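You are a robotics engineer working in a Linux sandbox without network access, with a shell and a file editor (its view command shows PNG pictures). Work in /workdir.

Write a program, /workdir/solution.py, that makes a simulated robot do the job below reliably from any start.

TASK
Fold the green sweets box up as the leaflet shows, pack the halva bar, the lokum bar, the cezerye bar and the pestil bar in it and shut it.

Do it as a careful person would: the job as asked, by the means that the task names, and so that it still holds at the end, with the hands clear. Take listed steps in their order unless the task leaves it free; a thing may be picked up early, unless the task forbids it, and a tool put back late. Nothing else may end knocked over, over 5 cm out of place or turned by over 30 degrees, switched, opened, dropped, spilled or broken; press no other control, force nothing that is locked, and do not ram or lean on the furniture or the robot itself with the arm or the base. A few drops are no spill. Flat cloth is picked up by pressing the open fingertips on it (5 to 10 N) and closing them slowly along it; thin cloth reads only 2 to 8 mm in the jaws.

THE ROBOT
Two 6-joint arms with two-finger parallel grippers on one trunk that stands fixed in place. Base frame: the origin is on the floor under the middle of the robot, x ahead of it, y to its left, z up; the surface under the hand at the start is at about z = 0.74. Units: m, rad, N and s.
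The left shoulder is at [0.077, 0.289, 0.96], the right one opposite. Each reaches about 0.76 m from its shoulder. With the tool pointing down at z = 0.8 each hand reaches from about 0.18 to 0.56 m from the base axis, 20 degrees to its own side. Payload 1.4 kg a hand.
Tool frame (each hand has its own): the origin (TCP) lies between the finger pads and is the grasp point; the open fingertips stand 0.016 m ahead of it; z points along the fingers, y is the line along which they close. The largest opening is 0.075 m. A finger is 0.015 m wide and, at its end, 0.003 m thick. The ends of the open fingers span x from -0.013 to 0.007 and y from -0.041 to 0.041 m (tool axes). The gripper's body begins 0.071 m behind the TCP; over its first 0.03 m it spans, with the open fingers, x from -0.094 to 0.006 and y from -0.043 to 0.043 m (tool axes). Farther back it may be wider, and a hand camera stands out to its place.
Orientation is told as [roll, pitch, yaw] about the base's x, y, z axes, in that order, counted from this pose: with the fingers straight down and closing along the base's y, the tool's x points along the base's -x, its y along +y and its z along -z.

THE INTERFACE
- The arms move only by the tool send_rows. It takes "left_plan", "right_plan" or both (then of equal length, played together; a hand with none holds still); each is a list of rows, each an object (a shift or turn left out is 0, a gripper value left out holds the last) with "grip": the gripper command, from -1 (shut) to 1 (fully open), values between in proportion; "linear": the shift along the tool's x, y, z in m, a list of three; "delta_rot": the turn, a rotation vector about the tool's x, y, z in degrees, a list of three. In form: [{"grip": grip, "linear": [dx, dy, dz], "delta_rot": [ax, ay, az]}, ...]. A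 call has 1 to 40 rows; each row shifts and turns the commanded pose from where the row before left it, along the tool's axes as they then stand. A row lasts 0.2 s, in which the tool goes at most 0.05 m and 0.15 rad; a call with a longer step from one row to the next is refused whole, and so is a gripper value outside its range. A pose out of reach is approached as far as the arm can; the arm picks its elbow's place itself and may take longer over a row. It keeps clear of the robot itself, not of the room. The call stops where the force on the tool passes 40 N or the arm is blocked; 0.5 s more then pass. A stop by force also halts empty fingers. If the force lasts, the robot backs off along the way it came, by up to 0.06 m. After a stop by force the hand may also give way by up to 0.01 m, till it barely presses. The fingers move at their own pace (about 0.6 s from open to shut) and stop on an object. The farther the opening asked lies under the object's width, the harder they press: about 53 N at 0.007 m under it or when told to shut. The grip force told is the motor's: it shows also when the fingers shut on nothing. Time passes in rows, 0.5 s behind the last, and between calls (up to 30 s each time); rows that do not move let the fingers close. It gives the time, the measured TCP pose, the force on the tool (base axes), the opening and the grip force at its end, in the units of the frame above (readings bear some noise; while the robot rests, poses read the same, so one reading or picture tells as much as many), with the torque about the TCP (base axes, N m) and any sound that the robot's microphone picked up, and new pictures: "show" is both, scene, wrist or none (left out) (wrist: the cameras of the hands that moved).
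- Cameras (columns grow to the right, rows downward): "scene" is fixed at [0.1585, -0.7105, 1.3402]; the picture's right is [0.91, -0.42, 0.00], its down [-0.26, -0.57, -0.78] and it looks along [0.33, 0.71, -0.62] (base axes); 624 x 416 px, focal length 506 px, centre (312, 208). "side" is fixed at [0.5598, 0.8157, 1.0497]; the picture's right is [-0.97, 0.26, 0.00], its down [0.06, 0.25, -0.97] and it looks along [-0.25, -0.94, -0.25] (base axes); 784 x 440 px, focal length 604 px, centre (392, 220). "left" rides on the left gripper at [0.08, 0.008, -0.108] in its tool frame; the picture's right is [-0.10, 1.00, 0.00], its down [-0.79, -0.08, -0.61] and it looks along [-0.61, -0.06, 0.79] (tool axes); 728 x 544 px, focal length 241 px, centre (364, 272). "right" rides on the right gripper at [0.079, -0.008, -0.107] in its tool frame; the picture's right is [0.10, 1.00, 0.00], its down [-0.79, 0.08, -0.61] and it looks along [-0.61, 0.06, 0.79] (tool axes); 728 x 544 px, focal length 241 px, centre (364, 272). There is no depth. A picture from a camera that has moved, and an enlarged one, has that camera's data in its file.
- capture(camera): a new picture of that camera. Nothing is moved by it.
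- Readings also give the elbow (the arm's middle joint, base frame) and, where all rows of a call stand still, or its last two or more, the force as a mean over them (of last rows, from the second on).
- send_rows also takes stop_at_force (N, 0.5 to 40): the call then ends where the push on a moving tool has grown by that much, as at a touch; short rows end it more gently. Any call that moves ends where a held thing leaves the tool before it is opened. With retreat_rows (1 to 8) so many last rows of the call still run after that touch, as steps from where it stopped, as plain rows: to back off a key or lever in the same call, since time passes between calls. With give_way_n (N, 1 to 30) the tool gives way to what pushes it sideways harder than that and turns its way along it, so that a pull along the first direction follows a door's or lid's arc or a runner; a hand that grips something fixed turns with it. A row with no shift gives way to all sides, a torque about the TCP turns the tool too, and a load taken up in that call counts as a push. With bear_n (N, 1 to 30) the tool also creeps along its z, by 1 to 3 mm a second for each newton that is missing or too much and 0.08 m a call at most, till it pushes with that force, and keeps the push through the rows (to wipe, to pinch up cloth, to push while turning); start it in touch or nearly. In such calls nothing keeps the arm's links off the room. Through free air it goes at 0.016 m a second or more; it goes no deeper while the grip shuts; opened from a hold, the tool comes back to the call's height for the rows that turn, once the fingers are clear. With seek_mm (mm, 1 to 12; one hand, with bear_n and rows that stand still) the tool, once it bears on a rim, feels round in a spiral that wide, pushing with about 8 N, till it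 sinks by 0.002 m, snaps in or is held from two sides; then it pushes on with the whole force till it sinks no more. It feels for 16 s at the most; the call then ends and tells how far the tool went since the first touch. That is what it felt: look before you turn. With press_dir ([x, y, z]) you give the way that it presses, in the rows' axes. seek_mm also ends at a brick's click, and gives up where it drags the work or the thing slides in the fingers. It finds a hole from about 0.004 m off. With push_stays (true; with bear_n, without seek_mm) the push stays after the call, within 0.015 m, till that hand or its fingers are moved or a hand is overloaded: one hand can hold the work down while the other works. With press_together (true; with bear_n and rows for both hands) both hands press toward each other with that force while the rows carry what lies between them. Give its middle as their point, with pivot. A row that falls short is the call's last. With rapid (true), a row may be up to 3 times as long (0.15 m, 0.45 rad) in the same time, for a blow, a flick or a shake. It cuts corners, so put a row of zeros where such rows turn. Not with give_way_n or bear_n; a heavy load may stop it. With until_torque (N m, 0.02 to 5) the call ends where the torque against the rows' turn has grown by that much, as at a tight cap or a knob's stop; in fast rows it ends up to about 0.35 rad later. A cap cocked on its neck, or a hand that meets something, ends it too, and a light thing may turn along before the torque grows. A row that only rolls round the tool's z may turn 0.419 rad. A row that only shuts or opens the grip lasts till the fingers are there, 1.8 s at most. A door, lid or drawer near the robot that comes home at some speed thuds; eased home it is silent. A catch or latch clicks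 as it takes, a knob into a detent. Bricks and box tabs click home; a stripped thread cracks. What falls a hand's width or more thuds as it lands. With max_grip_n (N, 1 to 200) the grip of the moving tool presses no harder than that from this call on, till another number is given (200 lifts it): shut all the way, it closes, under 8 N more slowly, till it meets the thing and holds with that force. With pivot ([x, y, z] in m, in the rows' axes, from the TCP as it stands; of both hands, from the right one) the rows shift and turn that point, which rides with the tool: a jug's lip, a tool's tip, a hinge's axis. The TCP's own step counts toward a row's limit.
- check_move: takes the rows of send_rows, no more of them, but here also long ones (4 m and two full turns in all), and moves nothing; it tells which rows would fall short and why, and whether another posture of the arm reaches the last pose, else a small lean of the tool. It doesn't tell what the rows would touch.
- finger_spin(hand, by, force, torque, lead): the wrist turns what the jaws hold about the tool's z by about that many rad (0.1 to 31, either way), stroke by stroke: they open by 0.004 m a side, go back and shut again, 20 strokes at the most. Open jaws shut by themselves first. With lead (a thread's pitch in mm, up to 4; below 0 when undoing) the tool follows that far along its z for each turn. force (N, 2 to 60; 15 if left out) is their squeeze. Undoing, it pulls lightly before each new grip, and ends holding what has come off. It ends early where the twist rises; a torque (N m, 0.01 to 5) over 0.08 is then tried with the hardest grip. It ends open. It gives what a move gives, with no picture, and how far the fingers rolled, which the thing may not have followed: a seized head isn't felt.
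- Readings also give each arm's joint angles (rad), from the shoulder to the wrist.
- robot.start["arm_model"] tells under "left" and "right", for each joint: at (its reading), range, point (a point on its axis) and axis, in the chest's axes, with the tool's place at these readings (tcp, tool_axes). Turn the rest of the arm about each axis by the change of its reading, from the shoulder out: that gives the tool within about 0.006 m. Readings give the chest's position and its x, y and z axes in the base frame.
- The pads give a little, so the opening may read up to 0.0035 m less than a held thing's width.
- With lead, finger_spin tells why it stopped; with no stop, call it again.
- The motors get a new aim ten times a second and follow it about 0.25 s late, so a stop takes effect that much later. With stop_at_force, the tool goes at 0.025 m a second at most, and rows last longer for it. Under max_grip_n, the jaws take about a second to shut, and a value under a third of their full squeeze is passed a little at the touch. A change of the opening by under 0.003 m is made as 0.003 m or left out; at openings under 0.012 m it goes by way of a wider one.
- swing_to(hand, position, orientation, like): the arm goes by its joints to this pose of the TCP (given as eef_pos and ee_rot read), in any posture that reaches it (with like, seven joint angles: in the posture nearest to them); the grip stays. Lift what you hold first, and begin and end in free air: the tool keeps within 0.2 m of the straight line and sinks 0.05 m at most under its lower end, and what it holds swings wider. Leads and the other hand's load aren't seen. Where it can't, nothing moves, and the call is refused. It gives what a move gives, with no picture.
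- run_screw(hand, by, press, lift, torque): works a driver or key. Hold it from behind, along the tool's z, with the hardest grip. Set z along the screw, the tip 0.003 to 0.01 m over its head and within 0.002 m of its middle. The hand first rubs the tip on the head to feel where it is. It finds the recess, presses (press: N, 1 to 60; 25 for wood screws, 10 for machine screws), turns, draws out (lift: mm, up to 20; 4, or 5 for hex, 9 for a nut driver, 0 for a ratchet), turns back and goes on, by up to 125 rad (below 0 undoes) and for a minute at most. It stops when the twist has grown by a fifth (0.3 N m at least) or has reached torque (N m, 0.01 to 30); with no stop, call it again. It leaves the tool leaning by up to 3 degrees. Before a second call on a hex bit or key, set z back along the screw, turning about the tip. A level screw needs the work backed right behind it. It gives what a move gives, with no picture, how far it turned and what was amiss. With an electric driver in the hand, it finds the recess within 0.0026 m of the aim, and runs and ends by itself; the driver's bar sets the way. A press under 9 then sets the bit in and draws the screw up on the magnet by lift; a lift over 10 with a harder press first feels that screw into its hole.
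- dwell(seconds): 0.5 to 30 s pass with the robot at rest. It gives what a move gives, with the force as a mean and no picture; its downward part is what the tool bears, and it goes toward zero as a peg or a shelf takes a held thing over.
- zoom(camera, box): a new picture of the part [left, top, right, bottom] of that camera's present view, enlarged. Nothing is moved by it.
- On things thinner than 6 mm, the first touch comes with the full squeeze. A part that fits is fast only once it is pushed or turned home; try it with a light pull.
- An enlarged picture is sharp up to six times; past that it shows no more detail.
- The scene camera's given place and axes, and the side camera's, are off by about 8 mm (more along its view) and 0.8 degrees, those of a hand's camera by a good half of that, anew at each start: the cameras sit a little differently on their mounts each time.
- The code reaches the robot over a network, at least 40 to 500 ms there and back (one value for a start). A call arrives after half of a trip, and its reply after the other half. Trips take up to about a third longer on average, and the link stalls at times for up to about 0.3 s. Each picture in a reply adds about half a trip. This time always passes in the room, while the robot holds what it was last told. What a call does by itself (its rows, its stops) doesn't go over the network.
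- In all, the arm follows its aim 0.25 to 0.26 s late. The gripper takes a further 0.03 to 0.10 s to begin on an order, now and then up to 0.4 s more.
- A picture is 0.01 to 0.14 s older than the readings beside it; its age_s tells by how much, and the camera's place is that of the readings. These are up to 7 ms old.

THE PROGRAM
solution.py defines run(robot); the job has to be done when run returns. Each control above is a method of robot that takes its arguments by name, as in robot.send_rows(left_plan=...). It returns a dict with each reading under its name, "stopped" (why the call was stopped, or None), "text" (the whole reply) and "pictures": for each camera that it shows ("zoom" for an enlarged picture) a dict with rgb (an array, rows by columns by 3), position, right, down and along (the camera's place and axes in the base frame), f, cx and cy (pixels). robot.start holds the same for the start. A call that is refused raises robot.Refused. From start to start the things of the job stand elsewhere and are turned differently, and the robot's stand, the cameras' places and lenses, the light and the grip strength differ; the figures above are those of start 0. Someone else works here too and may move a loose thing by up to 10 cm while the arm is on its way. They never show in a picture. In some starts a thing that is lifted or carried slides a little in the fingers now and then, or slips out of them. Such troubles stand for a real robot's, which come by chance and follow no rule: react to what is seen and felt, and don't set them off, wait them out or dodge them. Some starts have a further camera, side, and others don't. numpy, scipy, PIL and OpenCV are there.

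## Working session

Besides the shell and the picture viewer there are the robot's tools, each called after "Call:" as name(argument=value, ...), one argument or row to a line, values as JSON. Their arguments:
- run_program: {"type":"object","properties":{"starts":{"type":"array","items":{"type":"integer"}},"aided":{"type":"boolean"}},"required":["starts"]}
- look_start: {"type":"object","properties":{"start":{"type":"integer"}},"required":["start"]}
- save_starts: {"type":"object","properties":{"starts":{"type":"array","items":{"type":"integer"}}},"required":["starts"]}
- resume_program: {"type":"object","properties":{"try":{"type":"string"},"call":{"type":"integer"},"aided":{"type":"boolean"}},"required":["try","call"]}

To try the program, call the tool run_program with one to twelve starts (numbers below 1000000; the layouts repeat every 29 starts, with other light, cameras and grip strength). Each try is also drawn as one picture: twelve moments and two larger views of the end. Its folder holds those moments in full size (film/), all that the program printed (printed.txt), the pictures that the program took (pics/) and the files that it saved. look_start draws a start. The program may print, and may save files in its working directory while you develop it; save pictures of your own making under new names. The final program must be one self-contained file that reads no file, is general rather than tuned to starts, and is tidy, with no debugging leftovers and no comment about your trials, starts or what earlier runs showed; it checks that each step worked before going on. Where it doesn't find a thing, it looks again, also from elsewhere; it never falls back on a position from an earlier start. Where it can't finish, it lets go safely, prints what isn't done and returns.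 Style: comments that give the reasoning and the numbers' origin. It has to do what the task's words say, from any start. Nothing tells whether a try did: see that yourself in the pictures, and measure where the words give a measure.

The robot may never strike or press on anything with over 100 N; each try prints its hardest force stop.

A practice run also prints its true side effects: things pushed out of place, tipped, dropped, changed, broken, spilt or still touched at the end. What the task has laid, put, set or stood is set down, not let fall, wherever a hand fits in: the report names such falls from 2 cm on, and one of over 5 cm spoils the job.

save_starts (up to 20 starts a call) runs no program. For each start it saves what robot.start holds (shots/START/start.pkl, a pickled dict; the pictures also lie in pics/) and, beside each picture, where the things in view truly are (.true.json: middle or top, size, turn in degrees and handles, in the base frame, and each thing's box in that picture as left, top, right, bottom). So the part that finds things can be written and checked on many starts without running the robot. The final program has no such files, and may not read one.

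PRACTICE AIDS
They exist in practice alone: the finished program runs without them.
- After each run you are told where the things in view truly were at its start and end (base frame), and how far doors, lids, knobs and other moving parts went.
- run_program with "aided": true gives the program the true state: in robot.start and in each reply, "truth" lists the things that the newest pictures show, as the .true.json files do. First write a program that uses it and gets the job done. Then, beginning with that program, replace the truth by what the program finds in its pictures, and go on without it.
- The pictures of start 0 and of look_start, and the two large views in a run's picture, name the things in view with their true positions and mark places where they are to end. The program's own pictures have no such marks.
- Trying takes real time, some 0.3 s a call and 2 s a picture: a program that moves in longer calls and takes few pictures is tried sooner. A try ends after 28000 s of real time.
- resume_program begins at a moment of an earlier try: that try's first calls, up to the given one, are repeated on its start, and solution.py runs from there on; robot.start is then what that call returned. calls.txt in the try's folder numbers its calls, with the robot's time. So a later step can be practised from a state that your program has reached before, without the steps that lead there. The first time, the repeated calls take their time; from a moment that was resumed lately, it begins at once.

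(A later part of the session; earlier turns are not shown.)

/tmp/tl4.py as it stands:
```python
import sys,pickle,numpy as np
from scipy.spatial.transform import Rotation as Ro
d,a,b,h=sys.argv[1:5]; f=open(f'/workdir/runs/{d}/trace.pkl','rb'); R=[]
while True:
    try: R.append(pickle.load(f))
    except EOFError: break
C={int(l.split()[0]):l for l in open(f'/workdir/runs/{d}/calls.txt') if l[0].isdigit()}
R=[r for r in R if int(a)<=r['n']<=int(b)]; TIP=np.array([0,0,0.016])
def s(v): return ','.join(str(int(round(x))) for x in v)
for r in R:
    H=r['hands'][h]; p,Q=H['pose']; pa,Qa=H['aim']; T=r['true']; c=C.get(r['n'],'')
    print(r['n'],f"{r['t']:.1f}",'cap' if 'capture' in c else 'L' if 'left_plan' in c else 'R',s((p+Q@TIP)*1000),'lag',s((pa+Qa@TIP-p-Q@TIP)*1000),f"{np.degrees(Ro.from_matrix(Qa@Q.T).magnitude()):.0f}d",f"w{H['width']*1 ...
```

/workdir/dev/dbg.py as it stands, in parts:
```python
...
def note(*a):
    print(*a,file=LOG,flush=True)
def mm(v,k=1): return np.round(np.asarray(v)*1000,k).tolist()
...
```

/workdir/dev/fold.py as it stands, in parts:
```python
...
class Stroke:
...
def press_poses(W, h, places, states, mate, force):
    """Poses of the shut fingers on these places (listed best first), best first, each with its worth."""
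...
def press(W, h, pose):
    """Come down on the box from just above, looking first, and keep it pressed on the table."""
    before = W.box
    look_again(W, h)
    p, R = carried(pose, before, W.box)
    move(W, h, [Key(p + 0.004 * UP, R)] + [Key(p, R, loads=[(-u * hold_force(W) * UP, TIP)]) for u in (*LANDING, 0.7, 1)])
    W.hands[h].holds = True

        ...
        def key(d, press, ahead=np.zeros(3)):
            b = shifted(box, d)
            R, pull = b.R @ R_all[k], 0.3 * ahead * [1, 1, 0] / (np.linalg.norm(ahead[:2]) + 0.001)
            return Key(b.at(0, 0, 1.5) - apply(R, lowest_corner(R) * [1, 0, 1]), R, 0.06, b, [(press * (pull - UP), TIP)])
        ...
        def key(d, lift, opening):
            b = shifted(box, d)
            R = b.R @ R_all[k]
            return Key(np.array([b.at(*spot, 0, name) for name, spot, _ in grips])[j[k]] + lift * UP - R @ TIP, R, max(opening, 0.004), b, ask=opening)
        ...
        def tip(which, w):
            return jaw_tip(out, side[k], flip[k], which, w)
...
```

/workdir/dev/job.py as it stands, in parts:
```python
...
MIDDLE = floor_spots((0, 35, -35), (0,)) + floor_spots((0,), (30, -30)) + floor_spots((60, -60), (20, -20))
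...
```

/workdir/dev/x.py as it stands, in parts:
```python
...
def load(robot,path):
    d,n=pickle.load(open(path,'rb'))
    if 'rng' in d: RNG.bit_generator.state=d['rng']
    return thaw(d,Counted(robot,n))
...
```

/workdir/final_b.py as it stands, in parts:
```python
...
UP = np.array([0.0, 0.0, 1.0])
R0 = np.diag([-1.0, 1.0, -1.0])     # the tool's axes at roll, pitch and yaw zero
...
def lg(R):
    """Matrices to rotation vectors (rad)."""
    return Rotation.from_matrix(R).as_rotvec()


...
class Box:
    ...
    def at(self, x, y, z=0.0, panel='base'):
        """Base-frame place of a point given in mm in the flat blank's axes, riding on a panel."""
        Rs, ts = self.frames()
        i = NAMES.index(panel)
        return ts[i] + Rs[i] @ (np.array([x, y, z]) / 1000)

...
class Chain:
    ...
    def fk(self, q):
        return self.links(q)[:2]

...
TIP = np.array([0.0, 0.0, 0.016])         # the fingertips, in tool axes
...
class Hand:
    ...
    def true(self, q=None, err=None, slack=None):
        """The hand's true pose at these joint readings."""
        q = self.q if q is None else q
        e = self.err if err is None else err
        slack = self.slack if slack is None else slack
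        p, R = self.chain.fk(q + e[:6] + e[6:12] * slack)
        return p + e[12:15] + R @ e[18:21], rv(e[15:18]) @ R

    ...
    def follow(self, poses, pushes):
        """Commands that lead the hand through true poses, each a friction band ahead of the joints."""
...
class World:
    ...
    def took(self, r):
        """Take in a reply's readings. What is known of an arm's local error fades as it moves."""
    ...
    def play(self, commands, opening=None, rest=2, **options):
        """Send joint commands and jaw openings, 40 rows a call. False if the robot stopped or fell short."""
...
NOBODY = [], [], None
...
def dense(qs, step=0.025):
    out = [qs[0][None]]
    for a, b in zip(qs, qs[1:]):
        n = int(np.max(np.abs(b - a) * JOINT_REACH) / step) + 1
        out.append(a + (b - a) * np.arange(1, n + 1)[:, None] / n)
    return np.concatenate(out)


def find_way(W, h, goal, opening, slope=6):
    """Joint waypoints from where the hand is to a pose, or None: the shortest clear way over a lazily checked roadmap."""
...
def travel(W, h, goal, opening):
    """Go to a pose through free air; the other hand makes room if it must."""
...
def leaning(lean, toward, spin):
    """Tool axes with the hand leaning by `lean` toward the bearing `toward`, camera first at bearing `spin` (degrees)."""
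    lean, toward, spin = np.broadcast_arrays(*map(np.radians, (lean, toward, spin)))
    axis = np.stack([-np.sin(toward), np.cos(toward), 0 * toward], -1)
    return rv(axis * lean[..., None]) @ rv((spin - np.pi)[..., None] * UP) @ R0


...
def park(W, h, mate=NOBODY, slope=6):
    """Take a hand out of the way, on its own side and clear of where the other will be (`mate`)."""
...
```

```bash
cd /workdir && grep -ln swing_to dev/*.py dev_old*/*.py; grep -l swing_to runs/*/calls.txt | head; cat dev/kin.py; cat dev/mk.sh; cat dev/x.py | head -120
```

```text
# ---------------------------------------------------------------- arm kinematics
JOINTS = [0, 1, 3, 4, 5, 6]     # the third of the seven readings is no joint
STIFF = np.array([80.0, 80.0, 80.0, 10.0, 10.0, 10.0])      # N m per rad: the torque read over the joint's lag under load
class Chain:
    """The six turning joints of one arm, from robot.start['arm_model']."""
    def __init__(self, start, hand):
        m = start['arm_model'][hand]
        chest = np.array(start['chest position'], float)
        self.q0 = np.array(m['at'])[JOINTS]
        self.lo, self.hi = np.array(m['range'])[JOINTS].T
        self.point = np.array(m['point'])[JOINTS] + chest
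        self.axis = np.array(m['axis'])[JOINTS]
        self.axis /= np.linalg.norm(self.axis, axis=1, keepdims=True)
        self.tcp = np.array(m['tcp']) + chest
        self.R = Rotation.from_matrix(np.array(m['tool_axes']).T).as_matrix()
        # With all joints at zero the arm stands upright, which gives the link lengths.
        p, R, points, axes = self.links(np.zeros(6))
        wrist = np.array([points[5, 0], points[4, 1], points[4, 2]])
        self.side = np.sign(axes[0, 2])
        self.foot, self.shoulder, self.wrist = points[0], points[1], (wrist - p) @ R
        fore = points[3] - points[2]
        self.lengths = points[2, 2] - points[1, 2], np.hypot(fore[0], fore[2]), wrist[2] - points[3, 2]
        self.crook = np.arctan2(fore[0], fore[2])
    def links(self, q):
        """The tool's place and axes, and a point on each joint's axis and that axis, for (arrays of) joint angles."""
        R, t, points, axes = np.tile(np.eye(3), q.shape[:-1] + (1, 1)), np.zeros(q.shape[:-1] + (3,)), [], []
        for j, (p, a) in enumerate(zip(self.point, self.axis)):
            points.append(R @ p + t)
            axes.append(R @ a)
            Q = axis_turn(a, (q - self.q0)[..., j, None, None])
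            R, t = R @ Q, t + apply(R, p - Q @ p)
        return R @ self.tcp + t, R @ self.R, np.stack(points, -2), np.stack(axes, -2)
    def fk(self, q):
        return self.links(q)[:2]
    def jac(self, q):
        p, R, points, axes = self.links(q)
        return p, R, np.concatenate([np.cross(axes, p[..., None, :] - points), axes], -1).swapaxes(-1, -2)
    def loaded(self, q, push):
        """The command at which the soft joints, standing at q, exert a force and torque."""
        return q + apply(self.jac(q)[2].swapaxes(-1, -2), push) / STIFF
    def ik(self, p, R):
        """Joint angles for (arrays of) poses in closed form, the room to the nearest joint limit or
        to a stretched elbow (rad, below 0: out of reach), and elbow, wrist hinge and wrist."""
        upper, fore, hand = self.lengths
        wrist = p + R @ self.wrist
        d = wrist - self.foot
        yaw = np.arctan2(d[..., 1], d[..., 0])
        out = np.stack([np.cos(yaw), np.sin(yaw), 0 * yaw], -1)
        across, up = np.cross(UP, out), 0 * out + UP
        def dot(a, b):
            return np.sum(a * b, -1)
        def ray(angle):
            return np.sin(angle)[..., None] * out + np.cos(angle)[..., None] * up
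        x, y, z = R[..., 0], R[..., 1], R[..., 2]
        pitch = np.arctan2(dot(z, out), z[..., 2]) % (2 * np.pi)
        q5 = np.arccos(np.clip(self.side * dot(z, across), -1, 1))
        q6 = np.arctan2(-self.side * dot(y, ray(pitch + np.pi / 2)), dot(x, ray(pitch + np.pi / 2)))
        hinge = wrist - hand * ray(pitch)
        shoulder = self.foot * [1, 1, 0] + (self.shoulder[0] - self.foot[0]) * out + self.shoulder[2] * up
        a, b = dot(hinge - shoulder, out), (hinge - shoulder)[..., 2]
        cos = (a * a + b * b - upper ** 2 - fore ** 2) / (2 * upper * fore)
        bend = np.arccos(np.clip(cos, -1, 1))
        q2 = np.arctan2(a, b) - np.arctan2(fore * np.sin(bend), upper + fore * np.cos(bend))
        q3 = bend - self.crook
        q = np.stack([self.side * yaw, q2, q3, pitch - q2 - q3, q5, q6], -1)
        # The elbow and the wrist keep 0.35 rad from their singular postures.
        room = np.minimum(np.minimum(q - self.lo, self.hi - q).min(-1), np.minimum(bend - 0.35, 4 * (0.94 - cos) + 0.1))
        room = np.minimum(room, np.sin(q5) - 0.35)
        return q, room, np.stack([shoulder + upper * ray(q2), hinge, wrist, wrist - 0.07 * ray(pitch + np.pi / 2), shoulder,
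                                  hinge - 0.19 * ray(q2 + q3)], -2)

# ---------------------------------------------------------------- shapes for keeping clear
# The gripper's sizes are those of the robot's description; the rest is measured in pictures of the robot.
def _finger_balls():
    """Balls (x, y from the pad, z, radius; mm) that fill one finger, a triangular plate."""
    balls = []
    for z, x0, x1, r in ((14.6, -4, 4.8, 1.4), (11, -7.5, 4.8, 1.7), (6, -11.5, 4.8, 2.2), (0, -16, 4.5, 2.8), (-8, -22, 4.5, 3.6),
                         (-17, -29, 4.5, 4.5), (-28, -38, 4, 6), (-41, -50, 2, 9), (-58, -80, -1, 14)):
        for x in np.linspace(x0, x1, int((x1 - x0) / (1.6 * r + 4)) + 2):
            balls.append((x, r + 0.05 * (16 - z), z, r))
    return balls + [(x, 26, -66, 10) for x in (-84, -60, -36, -14, 2)]
FINGER = np.array(_finger_balls()) / 1000
PALM = np.array([(x, y, -88, 19) for x in (-80, -56, -32, -8) for y in (-30, 0, 30)]
                + [(-44, 0, z, 32) for z in (-110, -135, -160, -185)] + [(-82, 0, -112, 20)]
                + [(x, 0, -126, 8) for x in (0, 20, 40, 60)] + [(90, 0, -120, 21)]) / 1000

def hand_balls(opening):
    f = FINGER + [0, opening / 2, 0, 0]
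    return np.r_[f, f * [1, -1, 1, 1], PALM]

NO_LOAD = np.tile(PALM[12], (3, 1))

def arm_balls(p, R, joints, opening, load=NO_LOAD):
    """Centres (poses x balls x 3) and radii of the hand, what it carries, the wrist and the forearm."""
    b = np.r_[hand_balls(opening), load]
    elbow, hinge, wrist, motor, shoulder, kink = joints.transpose(1, 0, 2)
    arm = np.stack([wrist, (wrist + motor) / 2, motor, (motor + hinge) / 2] + [hinge + u * (kink - hinge) for u in (0, 0.25, 0.5, 0.75, 1)]
                   + [(kink + elbow) / 2] + [elbow + u * (shoulder - elbow) for u in (0, 0.2, 0.4, 0.6)], 1)
    return np.concatenate([p[:, None] + b[:, :3] @ R.transpose(0, 2, 1), arm], 1), np.r_[b[:, 3], ARM_RADII]

def block_gap(centres, radii, block):
    """Distance of each ball from a block given by its middle, axes and half sizes."""
    middle, R, half = block
    d = np.abs((centres - middle) @ R) - half
    return np.linalg.norm(np.maximum(d, 0), axis=-1) + np.minimum(d.max(-1), 0) - radii

def ball_gap(a, ra, b, rb):
    """Least distance between two sets of balls, for each pose."""
    d2 = np.sum(a * a, -1)[:, :, None] + np.sum(b * b, -1)[:, None] - 2 * a @ b.transpose(0, 2, 1)
    return (np.sqrt(np.maximum(d2, 0)) - ra[:, None] - rb).min((1, 2))
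def block(middle, half, R=np.eye(3)):
    return np.array(middle, float), R, np.array(half, float)
TRUNK = {'plate': block((0, 0, 0.835), (0.155, 0.45, 0.048)), 'column': block((0, 0, 0.4), (0.137, 0.16, 0.4)), 'post': block((0, 0, 1.2), (0.04, 0.04, 0.35)),
         'left': block((0.07, 0.3, 0.94), (0.06, 0.06, 0.07)), 'right': block((0.07, -0.3, 0.94), (0.06, 0.06, 0.07))}
ARM_RADII = np.array([36, 36, 41, 42, 51, 46, 46, 50, 54, 58, 62, 54, 50, 50]) / 1000
ARM_BALLS = len(ARM_RADII)
#!/bin/bash
cd /workdir; cat dev/base.py dev/model.py dev/kin.py dev/core.py dev/plan.py dev/eye.py dev/see.py dev/fold.py dev/job.py dev/dbg.py dev/x.py "$@" > /workdir/solution.py
class Counted:
    """dev: counts calls, keeps the truth of the last pictures"""
    def __init__(s,r,n=0): s.r,s.n,s.start,s.Refused,s.replies=r,n,r.start,r.Refused,[]
    def __getattr__(s,k):
        def f(**kw):
            s.n+=1; r=getattr(s.r,k)(**kw)
            s.latest=r
            if k=='capture': s.replies=s.replies[-5:]+[(s.n,kw['camera'],r)]
            return r
        return f
def freeze(W):
    d={k:v for k,v in W.__dict__.items() if k not in('robot','hands','fixed','box','last','play')}; d['rng']=RNG.bit_generator.state
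    d['box']=(W.box.pos,W.box.R,W.box.ang); d['fixed']={c:(v.pos,v.R,v.f,v.c,v.size) for c,v in W.fixed.items()}
    d['hands']={h:{**H.__dict__,'chain':H.chain.__dict__} for h,H in W.hands.items()}
    return copy.deepcopy(d)
def thaw(d,robot=None):
    d=copy.deepcopy(d)
    def mk(cls,dd):
        o=cls.__new__(cls); o.__dict__.update(dd); return o
    W=mk(World,d); W.robot=robot; W.last=getattr(robot,'start',None); W.box=Box(*d['box'])
    W.fixed={c:mk(View,dict(pos=v[0],R=v[1],f=v[2],c=v[3],size=v[4],_feat=None)) for c,v in d['fixed'].items()}
    W.hands={h:mk(Hand,{'extra':np.zeros(3),**H,'chain':mk(Chain,H['chain'])}) for h,H in d['hands'].items()}
    W.cameras=[*HANDS,*W.fixed]; W.__dict__.update({**dict(gains=dict.fromkeys(('left','right','scene','side'),np.float32(1)),free=set(),clicks=0,packed={},tries=Counter(),tried=[],slipped=False),**W.__dict__})
    return W
def save(W,tag):
    pickle.dump((freeze(W),W.robot.n),open(f'state_{W.robot.n:04d}.pkl','wb')); note('STEP',tag,'call',W.robot.n,'t',round(W.last['t']),'real',round(time.time()-T0),'cpu',round(time.process_time()))
T0=time.time()
def begun(W,name):
    if W.robot: save(W,f'{name} #{W.tries[name]}')
    if W.robot and time.time()-T0>LIMIT[0]: raise Trouble('real time')
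LIMIT=[4800]
def peek(W):
    if not W.robot: return
    T=known_truth([W.robot.capture(camera=c) for c in W.fixed])
    if T is not None: note('  PEEK',W.robot.n,' '.join(f'{k} {T.ang[k]:.0f}' for k in HINGES if k in T.known and k[1:4]!='ear'),T.tilt)
TR=open('trace.pkl','wb')
_took=World.took
def took(W,r):
    _took(W,r); T=known_truth([r])
    pickle.dump(dict(n=W.robot.n,t=r['t'],box=(W.box.pos,W.box.R),true=None if T is None else (T.pos,T.R,{k:T.ang[k] for k in T.known},T.tilt),
        hands={h:dict(pose=H.true(),aim=H.true(H.aim),push=H.push,width=H.width,force=H.force,grip=r[h+'_grip_force']) for h,H in W.hands.items()}),TR); TR.flush()
    return r
World.took=took
def load(robot,path):
    d,n=pickle.load(open(path,'rb'))
    if 'rng' in d: RNG.bit_generator.state=d['rng']
    return thaw(d,Counted(robot,n))
def known_truth(replies):
    T=None; kn=set()
    for r in replies:
        if 'truth' in r:
            try: T=true_box(r['truth'],T); kn|=set(T.known)
            except KeyError: pass
    if T is not None: T.known=kn
    return T
_look=look
def look(W,cameras,tries=({},)):
    pickle.dump((freeze(W),list(cameras),list(tries)),open(f'look_{W.robot.n+1:04d}.pkl','wb'))
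    return _look(W,cameras,tries)
def looked(W,views,best):
    rs=W.robot.replies[-len(views):]; T=known_truth([r[2] for r in rs]); b=W.box
    head='look',rs[0][0],''.join(v.camera[0] for v in views),f'{best.good.sum()}/{best.seen.sum()}'
    if T is None: note(*head,mm(b.pos,0),round(b.yaw),' '.join(f'{k} {v:.0f}' for k,v in b.ang.items() if abs(v)>1.5 and len(views)>1))
    else:
        note(*head,'off',mm(b.pos-T.pos,0),round((b.yaw-T.yaw+180)%360-180),' '.join(f'{k} {b.ang[k]:.0f}/{T.ang[k]:.0f}' for k in HINGES if k in T.known and abs(b.ang[k]-T.ang[k])>3))
        pickle.dump((T.pos,T.R,{k:T.ang[k] for k in T.known}),open(f'true_{rs[0][0]:04d}.pkl','wb'))
NS=[0]; TRACE=[0]; BRIEF=[0]
def trace(W,h,keys,every=1,**options):
    H=W.hands[h]
    for n in range(0,len(keys),every):
        ok=_move(W,h,keys[n:n+every],**options); G=W.last[h+'_grip_force']
        r=W.robot.zoom(camera=h,box=[164,120,564,420]); cv2.imwrite(f's_{NS[0]:03d}.png',r['pictures']['zoom']['rgb'][:,:,::-1]); NS[0]+=1
        T=known_truth([r]); p,R=H.true(); pa,Ra=H.true(H.aim)
        tips=[np.round(W.box.local(p+R@(TIP+[0,s*H.width/2,0])),1).tolist() for s in(-1,1)]
        if NS[0]%TRACE[0]==0: note(' s',NS[0]-1,h[0],*np.round(tips).tolist()[:1+(H.width>0.002)],f'w{H.width*1000:.0f}','lag',np.round((pa+Ra@TIP-p-R@TIP)@W.box.R*1000).tolist(),'P',np.round(H.push[:3]@W.box.R).tolist(),
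             '' if T is None else ' '.join(f'{k} {T.ang[k]:.0f}' for k in HINGES if k in T.known and abs(T.ang[k]-W.box.ang[k])>2)+f' {mm((T.pos-W.box.pos)[:2]@W.box.R[:2,:2],0)} {T.tilt}')
        if not ok and not W.slipped: break
    return ok
_move=move
def move(W,h,keys,**options):
    return trace(W,h,keys,**options) if TRACE[0] else _move(W,h,keys,**options)
def run(robot):
    try: run2(robot)
    except Exception:
        import traceback; note(''.join(l for l in traceback.format_exc().splitlines(True) if '^^' not in l)[-700:])
```

```bash
cd /workdir && sed -n 215,300p runs/109_start1033/log.txt | cut -c1-170; sed -n 196,206p runs/109_start1031/log.txt | cut -c1-200
```

```text
look 988 lrss 808/1146 off [5.0, 4.0, 1.0] 1 
  now [464.0, -69.0] 81 front 89 top 90 inner 89 flap 68 side+ 89 fear+ 90 bear+ 90 wing+ 95 side- 90 fear- 90 bear- 90 wing- 21
STEP wing- #1 call 991 t 1645 real 2599 cpu 138
READY right 87 0.83
look 996 l 104/109 off [5.0, 5.0, 1.0] 1 
look 999 r 186/229 off [6.0, 5.0, 1.0] 1 
look 1034 lrss 765/1067 off [4.0, 4.0, 1.0] 1 
  now [465.0, -56.0] 80 front 90 top 90 inner 88 flap 69 side+ 89 fear+ 90 bear+ 90 wing+ 94 side- 90 fear- 90 bear- 89 wing- 89
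STEP halva #1 call 1037 t 1721 real 2700 cpu 145
READY left 1440 0.98
PACK halva 60 left 16 0 0 0.068
  near [3.0, -1.0, 0.0] 0 0.85
  grip 31.9 6.3
RESYNC left [5.7, -15.4, 10.6]
look 1062 l 165/186 off [7.0, 7.0, 1.0] 1 
  grip 31.9 6.1
look 1079 lrss 1050/1360 off [5.0, 5.0, 1.0] 1 
  now [470.0, -65.0] 79 front 90 top 90 inner 89 flap 68 side+ 90 fear+ 90 bear+ 89 wing+ 95 side- 90 fear- 90 bear- 90 wing- 88
STEP lokum #1 call 1082 t 1802 real 2788 cpu 151
READY left 675 1.07
PACK lokum 20 left -24 0 0 0.068
  near [-14.0, 32.0, 0.0] 5 0.96
  laid [[469.0, 149.0], [428.0, 74.0]]
TROUBLE the lokum bar has moved
RESYNC left [-20.2, -1.2, -2.7]
  SCAN ('wing+',) [96.] [90.] 7 19
  SEARCH moved 0.75 0.75
look 1089 lrss 1066/1416 off [5.0, 5.0, 1.0] 1 
  now [483.0, -26.0] 83 front 89 top 91 inner 89 flap 68 side+ 89 fear+ 90 bear+ 89 wing+ 91 side- 90 fear- 90 bear- 90 wing- 88 h18
STEP lokum #2 call 1092 t 1821 real 2813 cpu 158
READY left 675 1.13
PACK lokum 20 left -24 0 0 0.068
RESYNC left [26.6, 2.7, -1.0]
  near [-1.0, -1.0, 0.0] 0 0.96
  grip 31.9 6.3
STOP stopped in row 1 (left hand): the held thing left the tool; the comman [[0.1, 0.5, -1.2], [-2.1, -0.6, -1.0]]
TROUBLE the lokum bar is not in the jaws
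look 1115 lrss 1194/1603 off [5.0, 5.0, 1.0] 1 
  now [483.0, -26.0] 83 front 89 top 91 inner 89 flap 68 side+ 89 fear+ 90 bear+ 89 wing+ 94 side- 90 fear- 90 bear- 90 wing- 88 h18
STEP lokum #3 call 1118 t 1867 real 2855 cpu 163
look 1119 lrss 1168/1577 off [5.0, 4.0, 1.0] 1 
  now [483.0, -27.0] 83 front 89 top 91 inner 89 flap 68 side+ 89 fear+ 90 bear+ 89 wing+ 95 side- 90 fear- 90 bear- 90 wing- 88 h18
  bar lokum [453.0, 390.0] 0.76
  laid [[420.0, 123.0], [400.0, 41.0]]
READY left 675 1.05
PACK lokum 20 left -24 0 0 0.068
RESYNC left [10.6, -7.7, -14.7]
  near [1.0, 1.0, 0.0] 1 0.97
  grip 31.9 5.8
RESYNC left [-5.2, -7.5, -24.8]
  SEARCH moved 0.8 0.8
  SEARCH moved 0.8 0.8
look 1143 lrss 907/1136 off [5.0, 5.0, 1.0] 1 
RESYNC left [9.2, 10.3, 27.8]
TROUBLE the box has moved
RESYNC left [9.5, -9.8, 12.7]
look 1158 lrss 1045/1471 off [6.0, 4.0, 1.0] 0 
  now [453.0, -88.0] 71 front 90 top 91 inner 89 flap 67 side+ 90 fear+ 90 bear+ 88 wing+ 95 side- 90 fear- 90 bear- 89 wing- 88 h20
STEP lokum #4 call 1161 t 1936 real 2931 cpu 170
look 1162 lrss 1054/1470 off [6.0, 4.0, 1.0] 0 
  now [453.0, -88.0] 71 front 90 top 91 inner 89 flap 67 side+ 90 fear+ 90 bear+ 88 wing+ 95 side- 90 fear- 90 bear- 89 wing- 88 h20
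  bar lokum [448.0, 388.0] 0.75
  laid [[452.0, 199.0], [449.0, 114.0]]
READY left 315 0.71
PACK lokum 20 left -40 0 0 0.068
RESYNC left [-15.4, 7.7, -23.3]
  near [32.0, -69.0, 0.0] -2 0.78
  laid [[398.0, 147.0], [391.0, 62.0]]
TROUBLE the lokum bar has moved
RESYNC left [12.6, -9.3, 15.9]
look 1171 lrss 1089/1483 off [6.0, 4.0, 1.0] 0 
  now [453.0, -88.0] 71 front 90 top 91 inner 89 flap 67 side+ 90 fear+ 90 bear+ 87 wing+ 95 side- 90 fear- 90 bear- 89 wing- 88 h20
STEP lokum #5 call 1174 t 1957 real 2958 cpu 177
READY left 315 0.7
PACK lokum 20 left -40 0 0 0.068
RESYNC left [-9.1, 5.2, -21.8]
  near [-0.0, 1.0, 0.0] 3 0.95
  grip 31.9 6.3
RESYNC left [-0.9, -14.3, -15.5]
look 1196 l 139/191 off [7.0, 4.0, 1.0] 1 
  grip 31.9 6.4
look 1213 lrss 975/1251 off [6.0, 4.0, 1.0] 0 
  now [453.0, -88.0] 71 front 90 top 90 inner 89 flap 68 side+ 90 fear+ 90 bear+ 89 wing+ 96 side- 90 fear- 90 bear- 90 wing- 88 h20
STEP cezerye #1 call 1216 t 2025 real 3053 cpu 183
READY right 855 1.16
PACK cezerye -20 right -16 0 0 0.068
   rise 69.9
   leave 69.9
CLICKS 2
look 783 lrss 794/1054 off [-2.0, 14.0, 1.0] 2 fear+ 83/90 fear- 83/90
  now [456.0, 25.0] -30 front 91 top 91 inner 87 side+ 91 fear+ 83 bear+ 87 side- 87 fear- 83 bear- 90
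STEP flap edge #1 call 786 t 1111 real 1870 cpu 121
READY left 5 1.09
RESYNC left [29.5, -5.2, 48.2]
look 791 l 137/172 off [-3.0, 15.0, 1.0] 2 
look 802 lrss 781/1048 off [-3.0, 13.0, 1.0] 2 
  now [451.0, 19.0] -30 front 89 top 90 inner 89 flap 19 side+ 89 fear+ 90 bear+ 88 side- 89 fear- 90 bear- 90
```

```bash
cd /workdir && cat dev/e64.py; ls runs/109_start1033/state_* | head -3; head -5 runs/109_start1033/calls.txt | cut -c1-200; grep -n "def rot_of" -A5 dev/base.py; grep -n "^R0" dev/*.py | head -2; sed -n 140,163p dev/fold.py; grep -n "def get_ready" -A42 dev/fold.py; head -12 runs/109_start1033/log.txt | cut -c1-200
```

```text
_fl=find_leaflet
def find_leaflet(views):
    pickle.dump([dict(rgb=v.rgb,pos=v.pos,R=v.R,f=v.f,c=v.c,size=v.size,balls=v.balls,camera=v.camera) for v in views],open(f'views_{NS[0]}.pkl','wb')); NS[0]+=1
    return _fl(views)
def run2(robot):
    W=World(Counted(robot))
    try: survey(W); note('OK')
    except Trouble as e: note('GIVE UP',e)
runs/109_start1033/state_0012.pkl
runs/109_start1033/state_0026.pkl
runs/109_start1033/state_0073.pkl
1 0.8 s zoom
2 1.3 s zoom
3 5.1 s send_rows
4 7.5 s send_rows
5 7.9 s capture
32:def rot_of(rpy):
33-    return Rotation.from_euler('xyz', rpy).as_matrix() @ R0
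34-
35-def rv(v):
36-    """Rotation vectors (rad) to matrices."""
37-    return Rotation.from_rotvec(v).as_matrix()
dev/base.py:30:R0 = np.diag([-1.0, 1.0, -1.0])     # the tool's axes at roll, pitch and yaw zero
        if who is mate:
            score[k[150:]], k = 0, k[:150]
        if len(k):
            score[k] = np.minimum(score[k], ease(W, h, p[k], R[k], 0.0, box, who, ROLL * int(places[0][2] > TABLE + 0.02), floor=0.15, push=np.r_[-force * UP, 0, 0, 0]))
    return [(score[k] - cost[k], (p[k], R[k])) for k in np.argsort(cost - score)[:4] if score[k] > 0.15]

def look_again(W, h):
    """A last look from a hand before it touches the box; if that has been moved, the stroke has to be planned anew."""
    before = W.box
    W.loosen(0.002, 1)
    look(W, [h])
    if max(np.linalg.norm(W.box.at(0, y) - before.at(0, y)) for y in (-100, 100)) > 0.025:
        raise Trouble('the box has moved')

# The soft arm makes a force by aiming centimetres too deep, so it would strike if the force rose quickly before it has landed.
LANDING = (0.03, 0.1, 0.18, 0.28, 0.45)     # shares of about 14 N, row by row
def press(W, h, pose):
    """Come down on the box from just above, looking first, and keep it pressed on the table."""
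    before = W.box
    look_again(W, h)
    p, R = carried(pose, before, W.box)
    move(W, h, [Key(p + 0.004 * UP, R)] + [Key(p, R, loads=[(-u * hold_force(W) * UP, TIP)]) for u in (*LANDING, 0.7, 1)])
    W.hands[h].holds = True

300:def get_ready(W, stroke, spots=(), may_slide=True):
301-    """Bring one hand to the stroke's start and set the other on the floor at one of the spots. Gives hand and variant."""
302-    stroke.failed = W.tried[:] if may_slide else []
303-    _, h, i, poses = choose(W, stroke, spots, may_slide)
304-    if h is None:
305-        raise Trouble('out of reach')
306-    if may_slide:
307-        W.tried.append((h, stroke.axes(W.box)[i]))
308-    g, steps = other(h), stroke.steps(W.box, i)[:stroke.held]
309-    holder, mate = W.hands[g], sweep(W, h, steps)
310-    p, R = holder.true()
311-    stays = min(ease(W, g, p[None] + 0.004 * UP, R[None], holder.width, s.box, mate, ROLL * int(p[2] > TABLE + 0.04), push=holder.push)[0] for s in steps[::4])
312-    if spots and holder.holds and stays > 0.7 and min(np.linalg.norm(W.box.at(*s) - holder.tip()) for s in spots) < 0.025:
313-        way = find_way(W, h, (steps[0].p, steps[0].R), steps[0].opening)
314-        if way is not None:
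315-            follow_way(W, h, way, steps[0].opening)
316-            return h, i
317-    let_go(W, g)
318-    if not spots and stays < 0.9:
319-        park(W, g, mate)
320-    travel(W, h, (steps[0].p, steps[0].R), steps[0].opening)
321-    if not spots:
322-        return h, i
323-    for _, (p, R) in poses:
324-        way = find_way(W, g, (p + 0.02 * UP, R), 0.0)
325-        if way is not None:
326-            follow_way(W, g, way, 0.0)
327-            press(W, g, (p, R))
328-            return h, i
329-    raise Trouble('no way for the holding hand')
330-
331-def push_stroke(box, name, spots, there, back, carry=0.0, crush=0.0, face=-1, touching=(), count=2500):
332-    """Shut fingertips push a panel through `there`, a list of crease angles, press on it with the force `crush`, and let it
333-    come `back`. While the panel is low the finger's shank carries its edge by friction, pressing against it with `carry`."""
334-    path = there + back
335-    j = RNG.integers(len(spots), size=count)
336-    lean, toward, spin, follow = (RNG.uniform(0, 1, (count, 4)) ** [0.7, 1, 1, 2] * [52, 360, 360, 0.6]).T
337-    R_all = box.R.T @ leaning(lean, toward, spin)
338-    # The hand may turn along with the panel by the share `follow`.
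339-    turned = [lg(box.R.T @ box.with_(a).frames()[0][NAMES.index(name)] @ box.with_(path[len(path) // 3]).frames()[0][NAMES.index(name)].T @ box.R) for a in path]
340-    def keys(box, k):
341-        out = []
342-        for angles, turn in zip(path, turned):
  eye left [-3.0, 1.0, 2.9] 0.73
  eye right [-7.4, 5.9, 9.5] 0.58
  blank 0.88
look 5 lrss 1126/1283 off [5.0, 5.0, -0.0] 0 
look 11 lr 556/609 off [4.0, 6.0, 0.0] 0 
  leaflet [777.0, 96.0] 0.49
  bar lokum [460.0, 365.0] 0.81
  bar cezerye [445.0, -277.0] 0.67
  bar pestil [668.0, -274.0] 0.6
  bar halva [522.0, 472.0] 0.58
STEP side- edge #1 call 12 t 16 real 47 cpu 14
READY left 18 0.94
```

```bash
cd /workdir && cat > dev/e65.py <<'EOF'
def run2(robot):
    W=load(robot,'/workdir/runs/109_start1033/state_0012.pkl'); h='left'; H=W.hands[h]; G=W.hands['right']
    def rep(tag):
        k=H.key(H.aim); p,R=H.true()
        note(tag,'lag',mm(H.tip()-k.p-k.R@TIP,0),round(np.degrees(np.linalg.norm(lg(R@k.R.T))),1),'cmd-q',mm(H.cmd-H.q,0),'R force',np.round(G.force,1),mm(G.tip()),'t',W.last['t'])
    def go(p,R):
        way=find_way(W,h,(np.array(p),R),H.opening)
        qs=dense(way,0.08)[1:]
        W.play({h:H.follow(list(zip(*H.chain.fk(qs))),np.zeros((len(qs),6)))},rest=3); rep('go')
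    def swing():
        p,R=H.chain.fk(H.cmd)
        try:
            r=W.took(W.robot.swing_to(hand=h,position=p.tolist(),orientation=Rotation.from_matrix(R@R0).as_euler('xyz').tolist(),like=np.insert(H.cmd,2,0).tolist()))
            note(r['stopped'],r['text'][:200].replace('\n',' | '))
        except robot.Refused as e: note('REFUSED',e)
        rep('swing')
        W.play({h:[H.cmd]},rest=2); rep('still')
    poses=press_poses(W,'right',[W.box.at(*s) for s in MIDDLE],[W.box],NOBODY,14.0)
    park(W,'left')
    travel(W,'right',(poses[0][1][0]+0.02*UP,poses[0][1][1]),0.0); press(W,'right',poses[0][1])
    A=([0.3,0.35,0.93],leaning(15,180,180)); B=([0.5,0.42,0.85],leaning(25,200,240)); C=([0.42,0.25,0.88],leaning(10,120,130))
    for P in A,B,C,A: go(*P)
    swing()
    for P in B,C: go(*P)
    swing()
    W.took(W.robot.send_rows(left_plan=[{'linear':[0.015,0.01,-0.01],'delta_rot':[3,2,3]},{'linear':[0,0,0]}])); rep('spoilt')
    go(*A); go(*B); swing()
    for P in C,A,B: go(*P)
    swing()
EOF
dev/mk.sh dev/e65.py; grep -n "def press_poses" -A3 dev/fold.py
```

```text
125:def press_poses(W, h, places, states, mate, force):
126-    """Poses of the shut fingers on these places (listed best first), best first, each with its worth."""
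127-    i, lean, toward, spin = grid(np.arange(len(places)), (12, 26, 38, 50), np.arange(0, 360, 30), np.arange(0, 360, 24))
128-    R = leaning(lean, toward, spin)
```

Call:
resume_program(
  try="109_start1033",
  call=12,
)

```text
start 1033: the program ran to its end; ended at 79 s after 26 calls; force stops 0; side effects: gb box is still touched; picture: runs/110_start1033/film.png
truly, at the start (base frame, m): green sweets box middle [0.477, 0.039, 0.741], turned 6.0 degrees; halva bar middle [0.52, 0.463, 0.749], turned 97.0 degrees; green sweets box inside top [0.477, 0.04, 0.743], turned 6.0 degrees; lokum bar middle [0.456, 0.358, 0.749], turned -45.0 degrees; cezerye bar middle [0.442, -0.283, 0.749], turned -79.0 degrees; pestil bar middle [0.658, -0.283, 0.749], turned 36.0 degrees; green sweets box left lid wing middle [0.351, 0.203, 0.741], turned to 0.0 degrees (shut 90.0, open 0.0); green sweets box left back ear middle [0.349, 0.115, 0.741], turned to 0.0 degrees (shut 90.0, open 0.0); green sweets box lid middle [0.459, 0.211, 0.741], turned to -0.0 degrees (shut 90.0, open 0.0); green sweets box back wall middle [0.468, 0.127, 0.741], turned to -0.0 degrees (shut 90.0, open 0.0); green sweets box lid flap middle [0.451, 0.29, 0.741], turned to 0.0 degrees (shut 90.0, open 0.0); green sweets box left front ear middle [0.368, -0.065, 0.741], turned to -0.0 degrees (shut 90.0, open 0.0); green sweets box left side middle [0.358, 0.027, 0.741], turned to 0.0 degrees (shut 90.0, open 0.0); green sweets box right lid wing middle [0.567, 0.225, 0.741], turned to 0.0 degrees (shut 90.0, open 0.0); green sweets box inner wall middle [0.491, -0.101, 0.741], turned to 0.0 degrees (shut 90.0, open 0.0); green sweets box wall top middle [0.488, -0.076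, 0.741], turned to -0.0 degrees (shut 90.0, open 0.0)
truly, at the end (base frame, m): green sweets box middle [0.477, 0.039, 0.741], turned 6.0 degrees; halva bar middle [0.52, 0.463, 0.749], turned 97.0 degrees; green sweets box inside top [0.477, 0.041, 0.743], turned 6.0 degrees; lokum bar middle [0.456, 0.358, 0.749], turned -45.0 degrees; cezerye bar middle [0.442, -0.283, 0.749], turned -79.0 degrees; pestil bar middle [0.658, -0.283, 0.749], turned 36.0 degrees; green sweets box front wall middle [0.486, -0.05, 0.741], turned to -0.0 degrees (shut 90.0, open 0.0); green sweets box back wall middle [0.468, 0.128, 0.741], turned to 0.0 degrees (shut 90.0, open 0.0); green sweets box wall top middle [0.489, -0.076, 0.741], turned to -0.0 degrees (shut 90.0, open 0.0); green sweets box left side middle [0.358, 0.027, 0.741], turned to 0.0 degrees (shut 90.0, open 0.0); green sweets box right side middle [0.596, 0.051, 0.741], turned to 0.0 degrees (shut 90.0, open 0.0); green sweets box inner wall middle [0.491, -0.101, 0.741], turned to -0.0 degrees (shut 90.0, open 0.0); green sweets box left front ear middle [0.368, -0.064, 0.742], turned to -0.0 degrees (shut 90.0, open 0.0); green sweets box right front ear middle [0.605, -0.04, 0.742], turned to -0.0 degrees (shut 90.0, open 0.0); green sweets box left back ear middle [0.35, 0.115, 0.741], turned to 0.0 degrees (shut 90.0, open 0.0); green sweets box right back ear middle [0.586, 0.139, 0.741], turned to 0.0 degrees (shut 90.0, open 0.0)
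truly, parts that move: green sweets box left lid wing turns from 90 (shut) to 0 (open) degrees: 0 at the start, 0 to 0 on the way, 0 at the end; green sweets box left back ear turns from 90 (shut) to 0 (open) degrees: 0 at the start, 0 to 0 on the way, 0 at the end; green sweets box lid turns from 90 (shut) to 0 (open) degrees: -0 at the start, -0 to -0 on the way, -0 at the end; green sweets box back wall turns from 90 (shut) to 0 (open) degrees: -0 at the start, -0 to -0 on the way, 0 at the end; green sweets box lid flap turns from 90 (shut) to 0 (open) degrees: 0 at the start, 0 to 0 on the way, 0 at the end; green sweets box left front ear turns from 90 (shut) to 0 (open) degrees: -0 at the start, -0 to -0 on the way, -0 at the end; green sweets box left side turns from 90 (shut) to 0 (open) degrees: 0 at the start, 0 to 0 on the way, 0 at the end; green sweets box right lid wing turns from 90 (shut) to 0 (open) degrees: 0 at the start, 0 to 0 on the way, 0 at the end
```

```bash
cd /workdir; cat runs/110_start1033/log.txt | cut -c1-260
```

```text
look 16 r 104/117 [482.0, 44.0, 742.0] 6 
go lag [1.0, -0.0, -0.0] 0.3 cmd-q [-5.0, 13.0, -23.0, -11.0, 14.0, 17.0] R force [-1.2 -1.7 18.2] [484.6, 38.6, 741.2] t 32.1
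go lag [2.0, 0.0, 2.0] 0.3 cmd-q [-4.0, 17.0, -16.0, -18.0, 15.0, 12.0] R force [-2.4 -1.9 17.7] [484.4, 38.9, 741.3] t 35.3
go lag [2.0, -1.0, -2.0] 0.4 cmd-q [3.0, -25.0, -22.0, 19.0, -14.0, -12.0] R force [-1.8 -2.  17.7] [484.2, 39.0, 741.2] t 39.8
go lag [1.0, -0.0, 1.0] 0.5 cmd-q [-6.0, -13.0, 16.0, -11.0, 13.0, 15.0] R force [-1.7 -2.1 17.9] [484.1, 39.2, 741.3] t 43.0
None t: 44.0 | left_eef_pos: [0.3002, 0.3465, 0.9276] | left_ee_rot: [-0.057, -0.257, 0.059] | left_ft_force: [4.2, -0.3, 1.5] | left_ft_torque: [-0.06, 0.06, -0.11] | left_grip_width: 0.075 | left_grip_force: 0.1 | lef
swing lag [1.0, -0.0, 1.0] 0.5 cmd-q [-6.0, -12.0, 15.0, -11.0, 13.0, 15.0] R force [-1.3 -1.2 17.8] [484.1, 39.2, 741.3] t 44.0
still lag [1.0, -0.0, 1.0] 0.5 cmd-q [-6.0, -12.0, 15.0, -11.0, 13.0, 15.0] R force [-1.5 -2.3 16.8] [484.1, 39.2, 741.3] t 45.4
go lag [4.0, -1.0, 1.0] 0.4 cmd-q [-8.0, 15.0, -17.0, -11.0, 13.0, 9.0] R force [-1.9 -1.1 18.4] [484.0, 39.5, 741.3] t 48.6
go lag [0.0, -1.0, -3.0] 0.5 cmd-q [2.0, -28.0, -19.0, 12.0, -16.0, -16.0] R force [-2.2 -2.3 17.8] [484.0, 39.4, 741.3] t 53.1
None t: 54.1 | left_eef_pos: [0.4175, 0.245, 0.8734] | left_ee_rot: [-0.091, -0.176, -0.817] | left_ft_force: [-0.2, 1.2, -2.7] | left_ft_torque: [0.07, -0.08, 0.1] | left_grip_width: 0.075 | left_grip_force: 0.1 | left
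swing lag [1.0, -1.0, -2.0] 0.5 cmd-q [1.0, -28.0, -18.0, 11.0, -16.0, -15.0] R force [-0.9 -3.2 17.7] [484.0, 39.4, 741.3] t 54.1
still lag [1.0, -1.0, -2.0] 0.4 cmd-q [2.0, -27.0, -18.0, 12.0, -14.0, -15.0] R force [-2.  -2.  17.2] [484.0, 39.4, 741.3] t 55.5
spoilt lag [-2.0, 16.0, 11.0] 4.7 cmd-q [47.0, -29.0, 37.0, -90.0, 3.0, 99.0] R force [-1.5 -2.4 18.3] [483.8, 39.5, 741.2] t 56.8
go lag [6.0, 27.0, 13.0] 4.8 cmd-q [82.0, -108.0, 151.0, -118.0, 34.0, 166.0] R force [-2.2 -2.6 17. ] [483.8, 39.5, 741.2] t 60.0
go lag [8.0, 13.0, 3.0] 5.0 cmd-q [18.0, -63.0, 135.0, -142.0, 37.0, 103.0] R force [-2.3 -2.  19.3] [483.8, 39.8, 741.3] t 63.2
None t: 64.3 | left_eef_pos: [0.4947, 0.4257, 0.8299] | left_ee_rot: [-0.286, -0.244, 1.135] | left_ft_force: [5.7, 2.1, -1.1] | left_ft_torque: [-0.06, 0.01, -0.07] | left_grip_width: 0.075 | left_grip_force: 0.0 | lef
swing lag [-2.0, 6.0, -16.0] 2.7 cmd-q [9.0, -41.0, 15.0, -41.0, 16.0, 26.0] R force [-0.9 -1.6 18.2] [483.8, 39.8, 741.3] t 64.3
still lag [5.0, 8.0, -10.0] 1.0 cmd-q [8.0, -30.0, 15.0, -18.0, 13.0, 15.0] R force [-1.  -3.3 17.8] [483.8, 39.9, 741.3] t 65.8
go lag [-0.0, -0.0, -3.0] 0.6 cmd-q [4.0, -27.0, -23.0, 13.0, -15.0, -14.0] R force [-1.1 -1.5 18.3] [483.8, 39.9, 741.2] t 70.2
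go lag [1.0, -1.0, 1.0] 0.5 cmd-q [-8.0, -11.0, 14.0, -10.0, 13.0, 13.0] R force [-1.2 -2.4 17.5] [483.6, 40.0, 741.2] t 73.4
go lag [1.0, -1.0, 1.0] 0.3 cmd-q [-8.0, 20.0, -25.0, -12.0, 13.0, 10.0] R force [-1.3 -1.8 17.9] [483.6, 40.0, 741.2] t 76.7
None t: 77.7 | left_eef_pos: [0.4977, 0.4194, 0.8471] | left_ee_rot: [-0.326, -0.276, 1.147] | left_ft_force: [-5.9, -2.7, 0.6] | left_ft_torque: [-0.06, 0.07, -0.1] | left_grip_width: 0.075 | left_grip_force: 0.0 | lef
swing lag [1.0, -0.0, 1.0] 0.3 cmd-q [-6.0, 20.0, -24.0, -13.0, 13.0, 9.0] R force [-2.1 -2.4 18. ] [483.6, 40.0, 741.2] t 77.7
still lag [2.0, -0.0, 1.0] 0.3 cmd-q [-6.0, 19.0, -22.0, -14.0, 13.0, 9.0] R force [-1.4 -2.4 18.7] [483.6, 40.0, 741.2] t 79.1
```

```bash
cd /workdir && python3 /tmp/tl4.py 109_start1033 1040 1078 left; python3 - <<'EOF'
import pickle,glob,numpy as np
np.set_printoptions(suppress=True,linewidth=200)
for f in ['state_0991','state_1037','look_1062','look_1079','state_1092']:
    d=pickle.load(open(f'/workdir/runs/109_start1033/{f}.pkl','rb'))[0]
    print(f,np.round(d['hands']['left']['band']*1000).tolist(),np.round(d['hands']['left']['q'],2))
EOF
grep -n "def pick_stroke" -B22 -A14 dev/fold.py
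```

```text
1040 1736.2 R 283,-6,765 lag 1,-2,7 1d w0 | box 460,-61
1041 1738.4 R 283,-7,767 lag 0,-1,5 1d w68 | box 460,-61
1042 1744.7 R 509,483,815 lag 11,-10,-7 1d w68 | box 460,-61
1044 1747.0 R 521,473,799 lag 1,0,-12 1d w68 | box 460,-61
1045 1748.5 R 521,474,782 lag 4,-1,-9 1d w68 | box 460,-61
1046 1749.7 R 519,473,779 lag 5,0,-7 0d w68 | box 460,-61
1047 1750.9 R 518,470,777 lag 6,2,-4 0d w68 | box 460,-61
1048 1752.3 R 517,470,777 lag 7,3,-4 1d w68 | box 460,-61
1049 1754.0 R 516,470,753 lag 10,3,2 1d w68 | box 460,-61
1050 1755.2 R 517,470,747 lag 7,2,0 1d w68 | box 460,-61
1051 1756.4 R 519,471,748 lag 5,2,0 1d w68 | box 460,-61
1052 1757.6 R 519,471,747 lag 5,2,0 1d w68 | box 460,-61
1053 1758.9 R 522,472,748 lag 2,1,-1 0d w68 | box 460,-61
1054 1764.1 R 522,472,748 lag 2,1,-1 0d w32 | box 460,-61
1055 1765.7 R 529,474,771 lag -5,-1,-21 2d w32 | box 460,-61
1056 1767.3 R 522,473,757 lag 2,-1,-1 0d w32 | box 460,-61
1057 1769.0 R 531,474,779 lag -8,-2,-20 3d w32 | box 460,-61
1058 1770.6 R 524,474,767 lag 0,-2,-2 0d w32 | box 460,-61
1059 1772.0 R 524,472,770 lag 0,1,-2 0d w32 | box 460,-61
1060 1773.7 R 527,473,801 lag -3,-1,-14 2d w32 | box 460,-61
1061 1778.4 R 477,-12,832 lag -6,15,-11 2d w32 | box 460,-61
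1063 1780.8 R 460,27,787 lag 13,-21,14 5d w32 | box 460,-59
1064 1782.8 R 459,24,786 lag 13,-20,-4 5d w32 | box 460,-59
1065 1784.0 R 458,24,786 lag 14,-18,-10 5d w32 | box 460,-59
1066 1785.2 R 458,24,785 lag 15,-18,-10 5d w32 | box 460,-59
1067 1786.4 R 458,24,785 lag 15,-18,-10 5d w32 | box 460,-59
1068 1787.6 R 458,24,784 lag 15,-18,-9 5d w32 | box 460,-59
1069 1789.2 R 458,24,782 lag 14,-18,-28 5d w32 | box 460,-59
1070 1790.5 R 457,24,782 lag 16,-18,-26 5d w32 | box 460,-59
1071 1791.7 R 457,24,781 lag 16,-18,-26 5d w32 | box 460,-59
1072 1792.9 R 457,24,780 lag 16,-19,-24 5d w32 | box 461,-59
1073 1794.2 R 456,25,777 lag 17,-19,-26 5d w32 | box 461,-59
1074 1795.8 R 456,23,777 lag 17,-17,-26 5d w39 | box 461,-59
1075 1797.4 R 462,15,787 lag 10,-8,-21 3d w39 | box 463,-64
1076 1799.0 R 467,1,794 lag 6,5,-4 1d w39 | box 465,-70
1077 1800.7 R 474,16,805 lag -3,-12,9 3d w39 | box 465,-70
1078 1801.9 R 466,5,809 lag 9,4,12 2d w39 | box 465,-70
state_0991 [[-38.0, -40.0, -24.0, 7.0, -63.0, -42.0], [-9.0, 23.0, -3.0, 24.0, -17.0, -9.0]] [ 0.03 -0.24  2.2   0.9   1.46 -0.23]
state_1037 [[-32.0, -40.0, -18.0, -5.0, -57.0, -42.0], [-11.0, 17.0, 3.0, 24.0, -17.0, -8.0]] [0.77 0.76 1.72 0.65 1.4  0.63]
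look_1062 [[-26.0, -15.0, -82.0, 13.0, -56.0, -31.0], [-7.0, 67.0, 2.0, 43.0, -23.0, -1.0]] [0.64 0.95 0.95 0.96 1.64 0.47]
look_1079 [[-14.0, -16.0, -71.0, -47.0, -68.0, -34.0], [9.0, 84.0, 26.0, 34.0, -6.0, 4.0]] [0.63 0.95 1.03 0.94 1.64 0.5 ]
state_1092 [[-8.0, -10.0, -71.0, -41.0, -74.0, -28.0], [9.0, 84.0, 20.0, 34.0, -6.0, 4.0]] [ 0.04 -0.21  2.22  0.94  1.5  -0.2 ]
537-            for n in np.unique(x[k]):
538-                p[x[k] == n], uv[x[k] == n] = touch(b, 'flap', (n, 260), R[x[k] == n], 0.0)
539-            # The crease takes about 0.06 N there for each degree.
540-            out = Key(p, R, 0.0, b, [(-0.06 * (flap - loose + 6) * normal(b, 'flap'), TIP)])
541-            out.cost = 30 * np.maximum(0.019 - lever('flap', uv), 0)
542-            return out
543-        on = [key(*state) for state in zip(TUCKING[:1] + TUCKING, np.minimum(np.linspace(loose, 2 * bent - loose, 9), bent))]
544-        away = normal(on[0].box, 'flap')
545-        return ([on[0].off(d * away) for d in (0.025, 0.005)] + on[1:]
546-                + [on[-1].off(z * UP - y * box.R[:, 1]) for y, z in ((0.008, 0.004), (0.016, 0.008), (0.03, 0.014), (0.06, 0.035))])
547-    return Stroke(box, keys, 0.002 * np.abs(toward + 90) + 0.002 * np.abs(x) + 0.004 * np.abs(lean - 45), ('flap', 'lid'))
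548-
549-GRASP = np.array([0.0, 0.0, 0.010])     # the tool point that is put 4 mm over a bar's middle
550-# The hand leans along the bar, and takes it at or beside its middle. For a far bar the jaws may also come askew
551-# or tilted: they set it straight as they shut.
552-BAR_SIDE, BAR_FLIP, BAR_END, BAR_ALONG, BAR_ASKEW, BAR_TILT = grid(np.arange(-48, 49, 8), (90, -90), (90, -90), (0, 0.014, -0.014), (0, 18, -18, 35, -35), (0, 14, -14))
553-BAR_COST = 0.002 * np.abs(BAR_SIDE) + 5 * np.abs(BAR_ALONG) + 0.016 * np.abs(BAR_ASKEW) + 0.035 * np.abs(BAR_TILT)
554-BAR_AXES = jaw_axes(90, 0, BAR_SIDE, BAR_FLIP)
555-def bar_key(middle, R, k, lift, opening, box, ask=None):
556-    middle, R = middle + R[..., 0] * BAR_ALONG[k, None], R @ BAR_AXES[k]
557-    return Key(middle + (0.004 + lift) * UP - R @ GRASP, R, opening, box, ask=ask)
558-
559:def pick_stroke(box, name, bar, opening):
560-    """Take a bar off the table across its width."""
561-    def keys(box, k):
562-        def key(lift, opening, ask=None):
563-            return bar_key(bar[0], bar[1] @ turns(BAR_ASKEW[k], 2) @ turns(BAR_TILT[k], 0), k, lift, opening, box, ask)
564-        return [key(z, opening) for z in (0.06, 0.025, 0)] + [key(z, 2 * BAR[1], 0.0) for z in (0, 0.02, 0.04)]
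565-    return Stroke(box, keys, BAR_COST + 2 * (opening < 0.05) * (BAR_ASKEW != 0), (name,))
566-
567-def nudge_stroke(box, x, start, end):
568-    """The shut fingertips press on a packed bar with 4 N and drag it along the box's y, which takes half of that."""
569-    lean, toward, spin = grid((5, 20, 35), np.arange(0, 360, 30), np.arange(0, 360, 24))
570-    def keys(box, k):
571-        R = box.R @ leaning(lean[k], toward[k], spin[k])
572-        def key(y, press, pull=0):
573-            return Key(box.at(x, y, 20.5) - apply(R, lowest_corner(R)), R, 0.0, box, [(pull * box.R[:, 1] - press * UP, TIP)])
```

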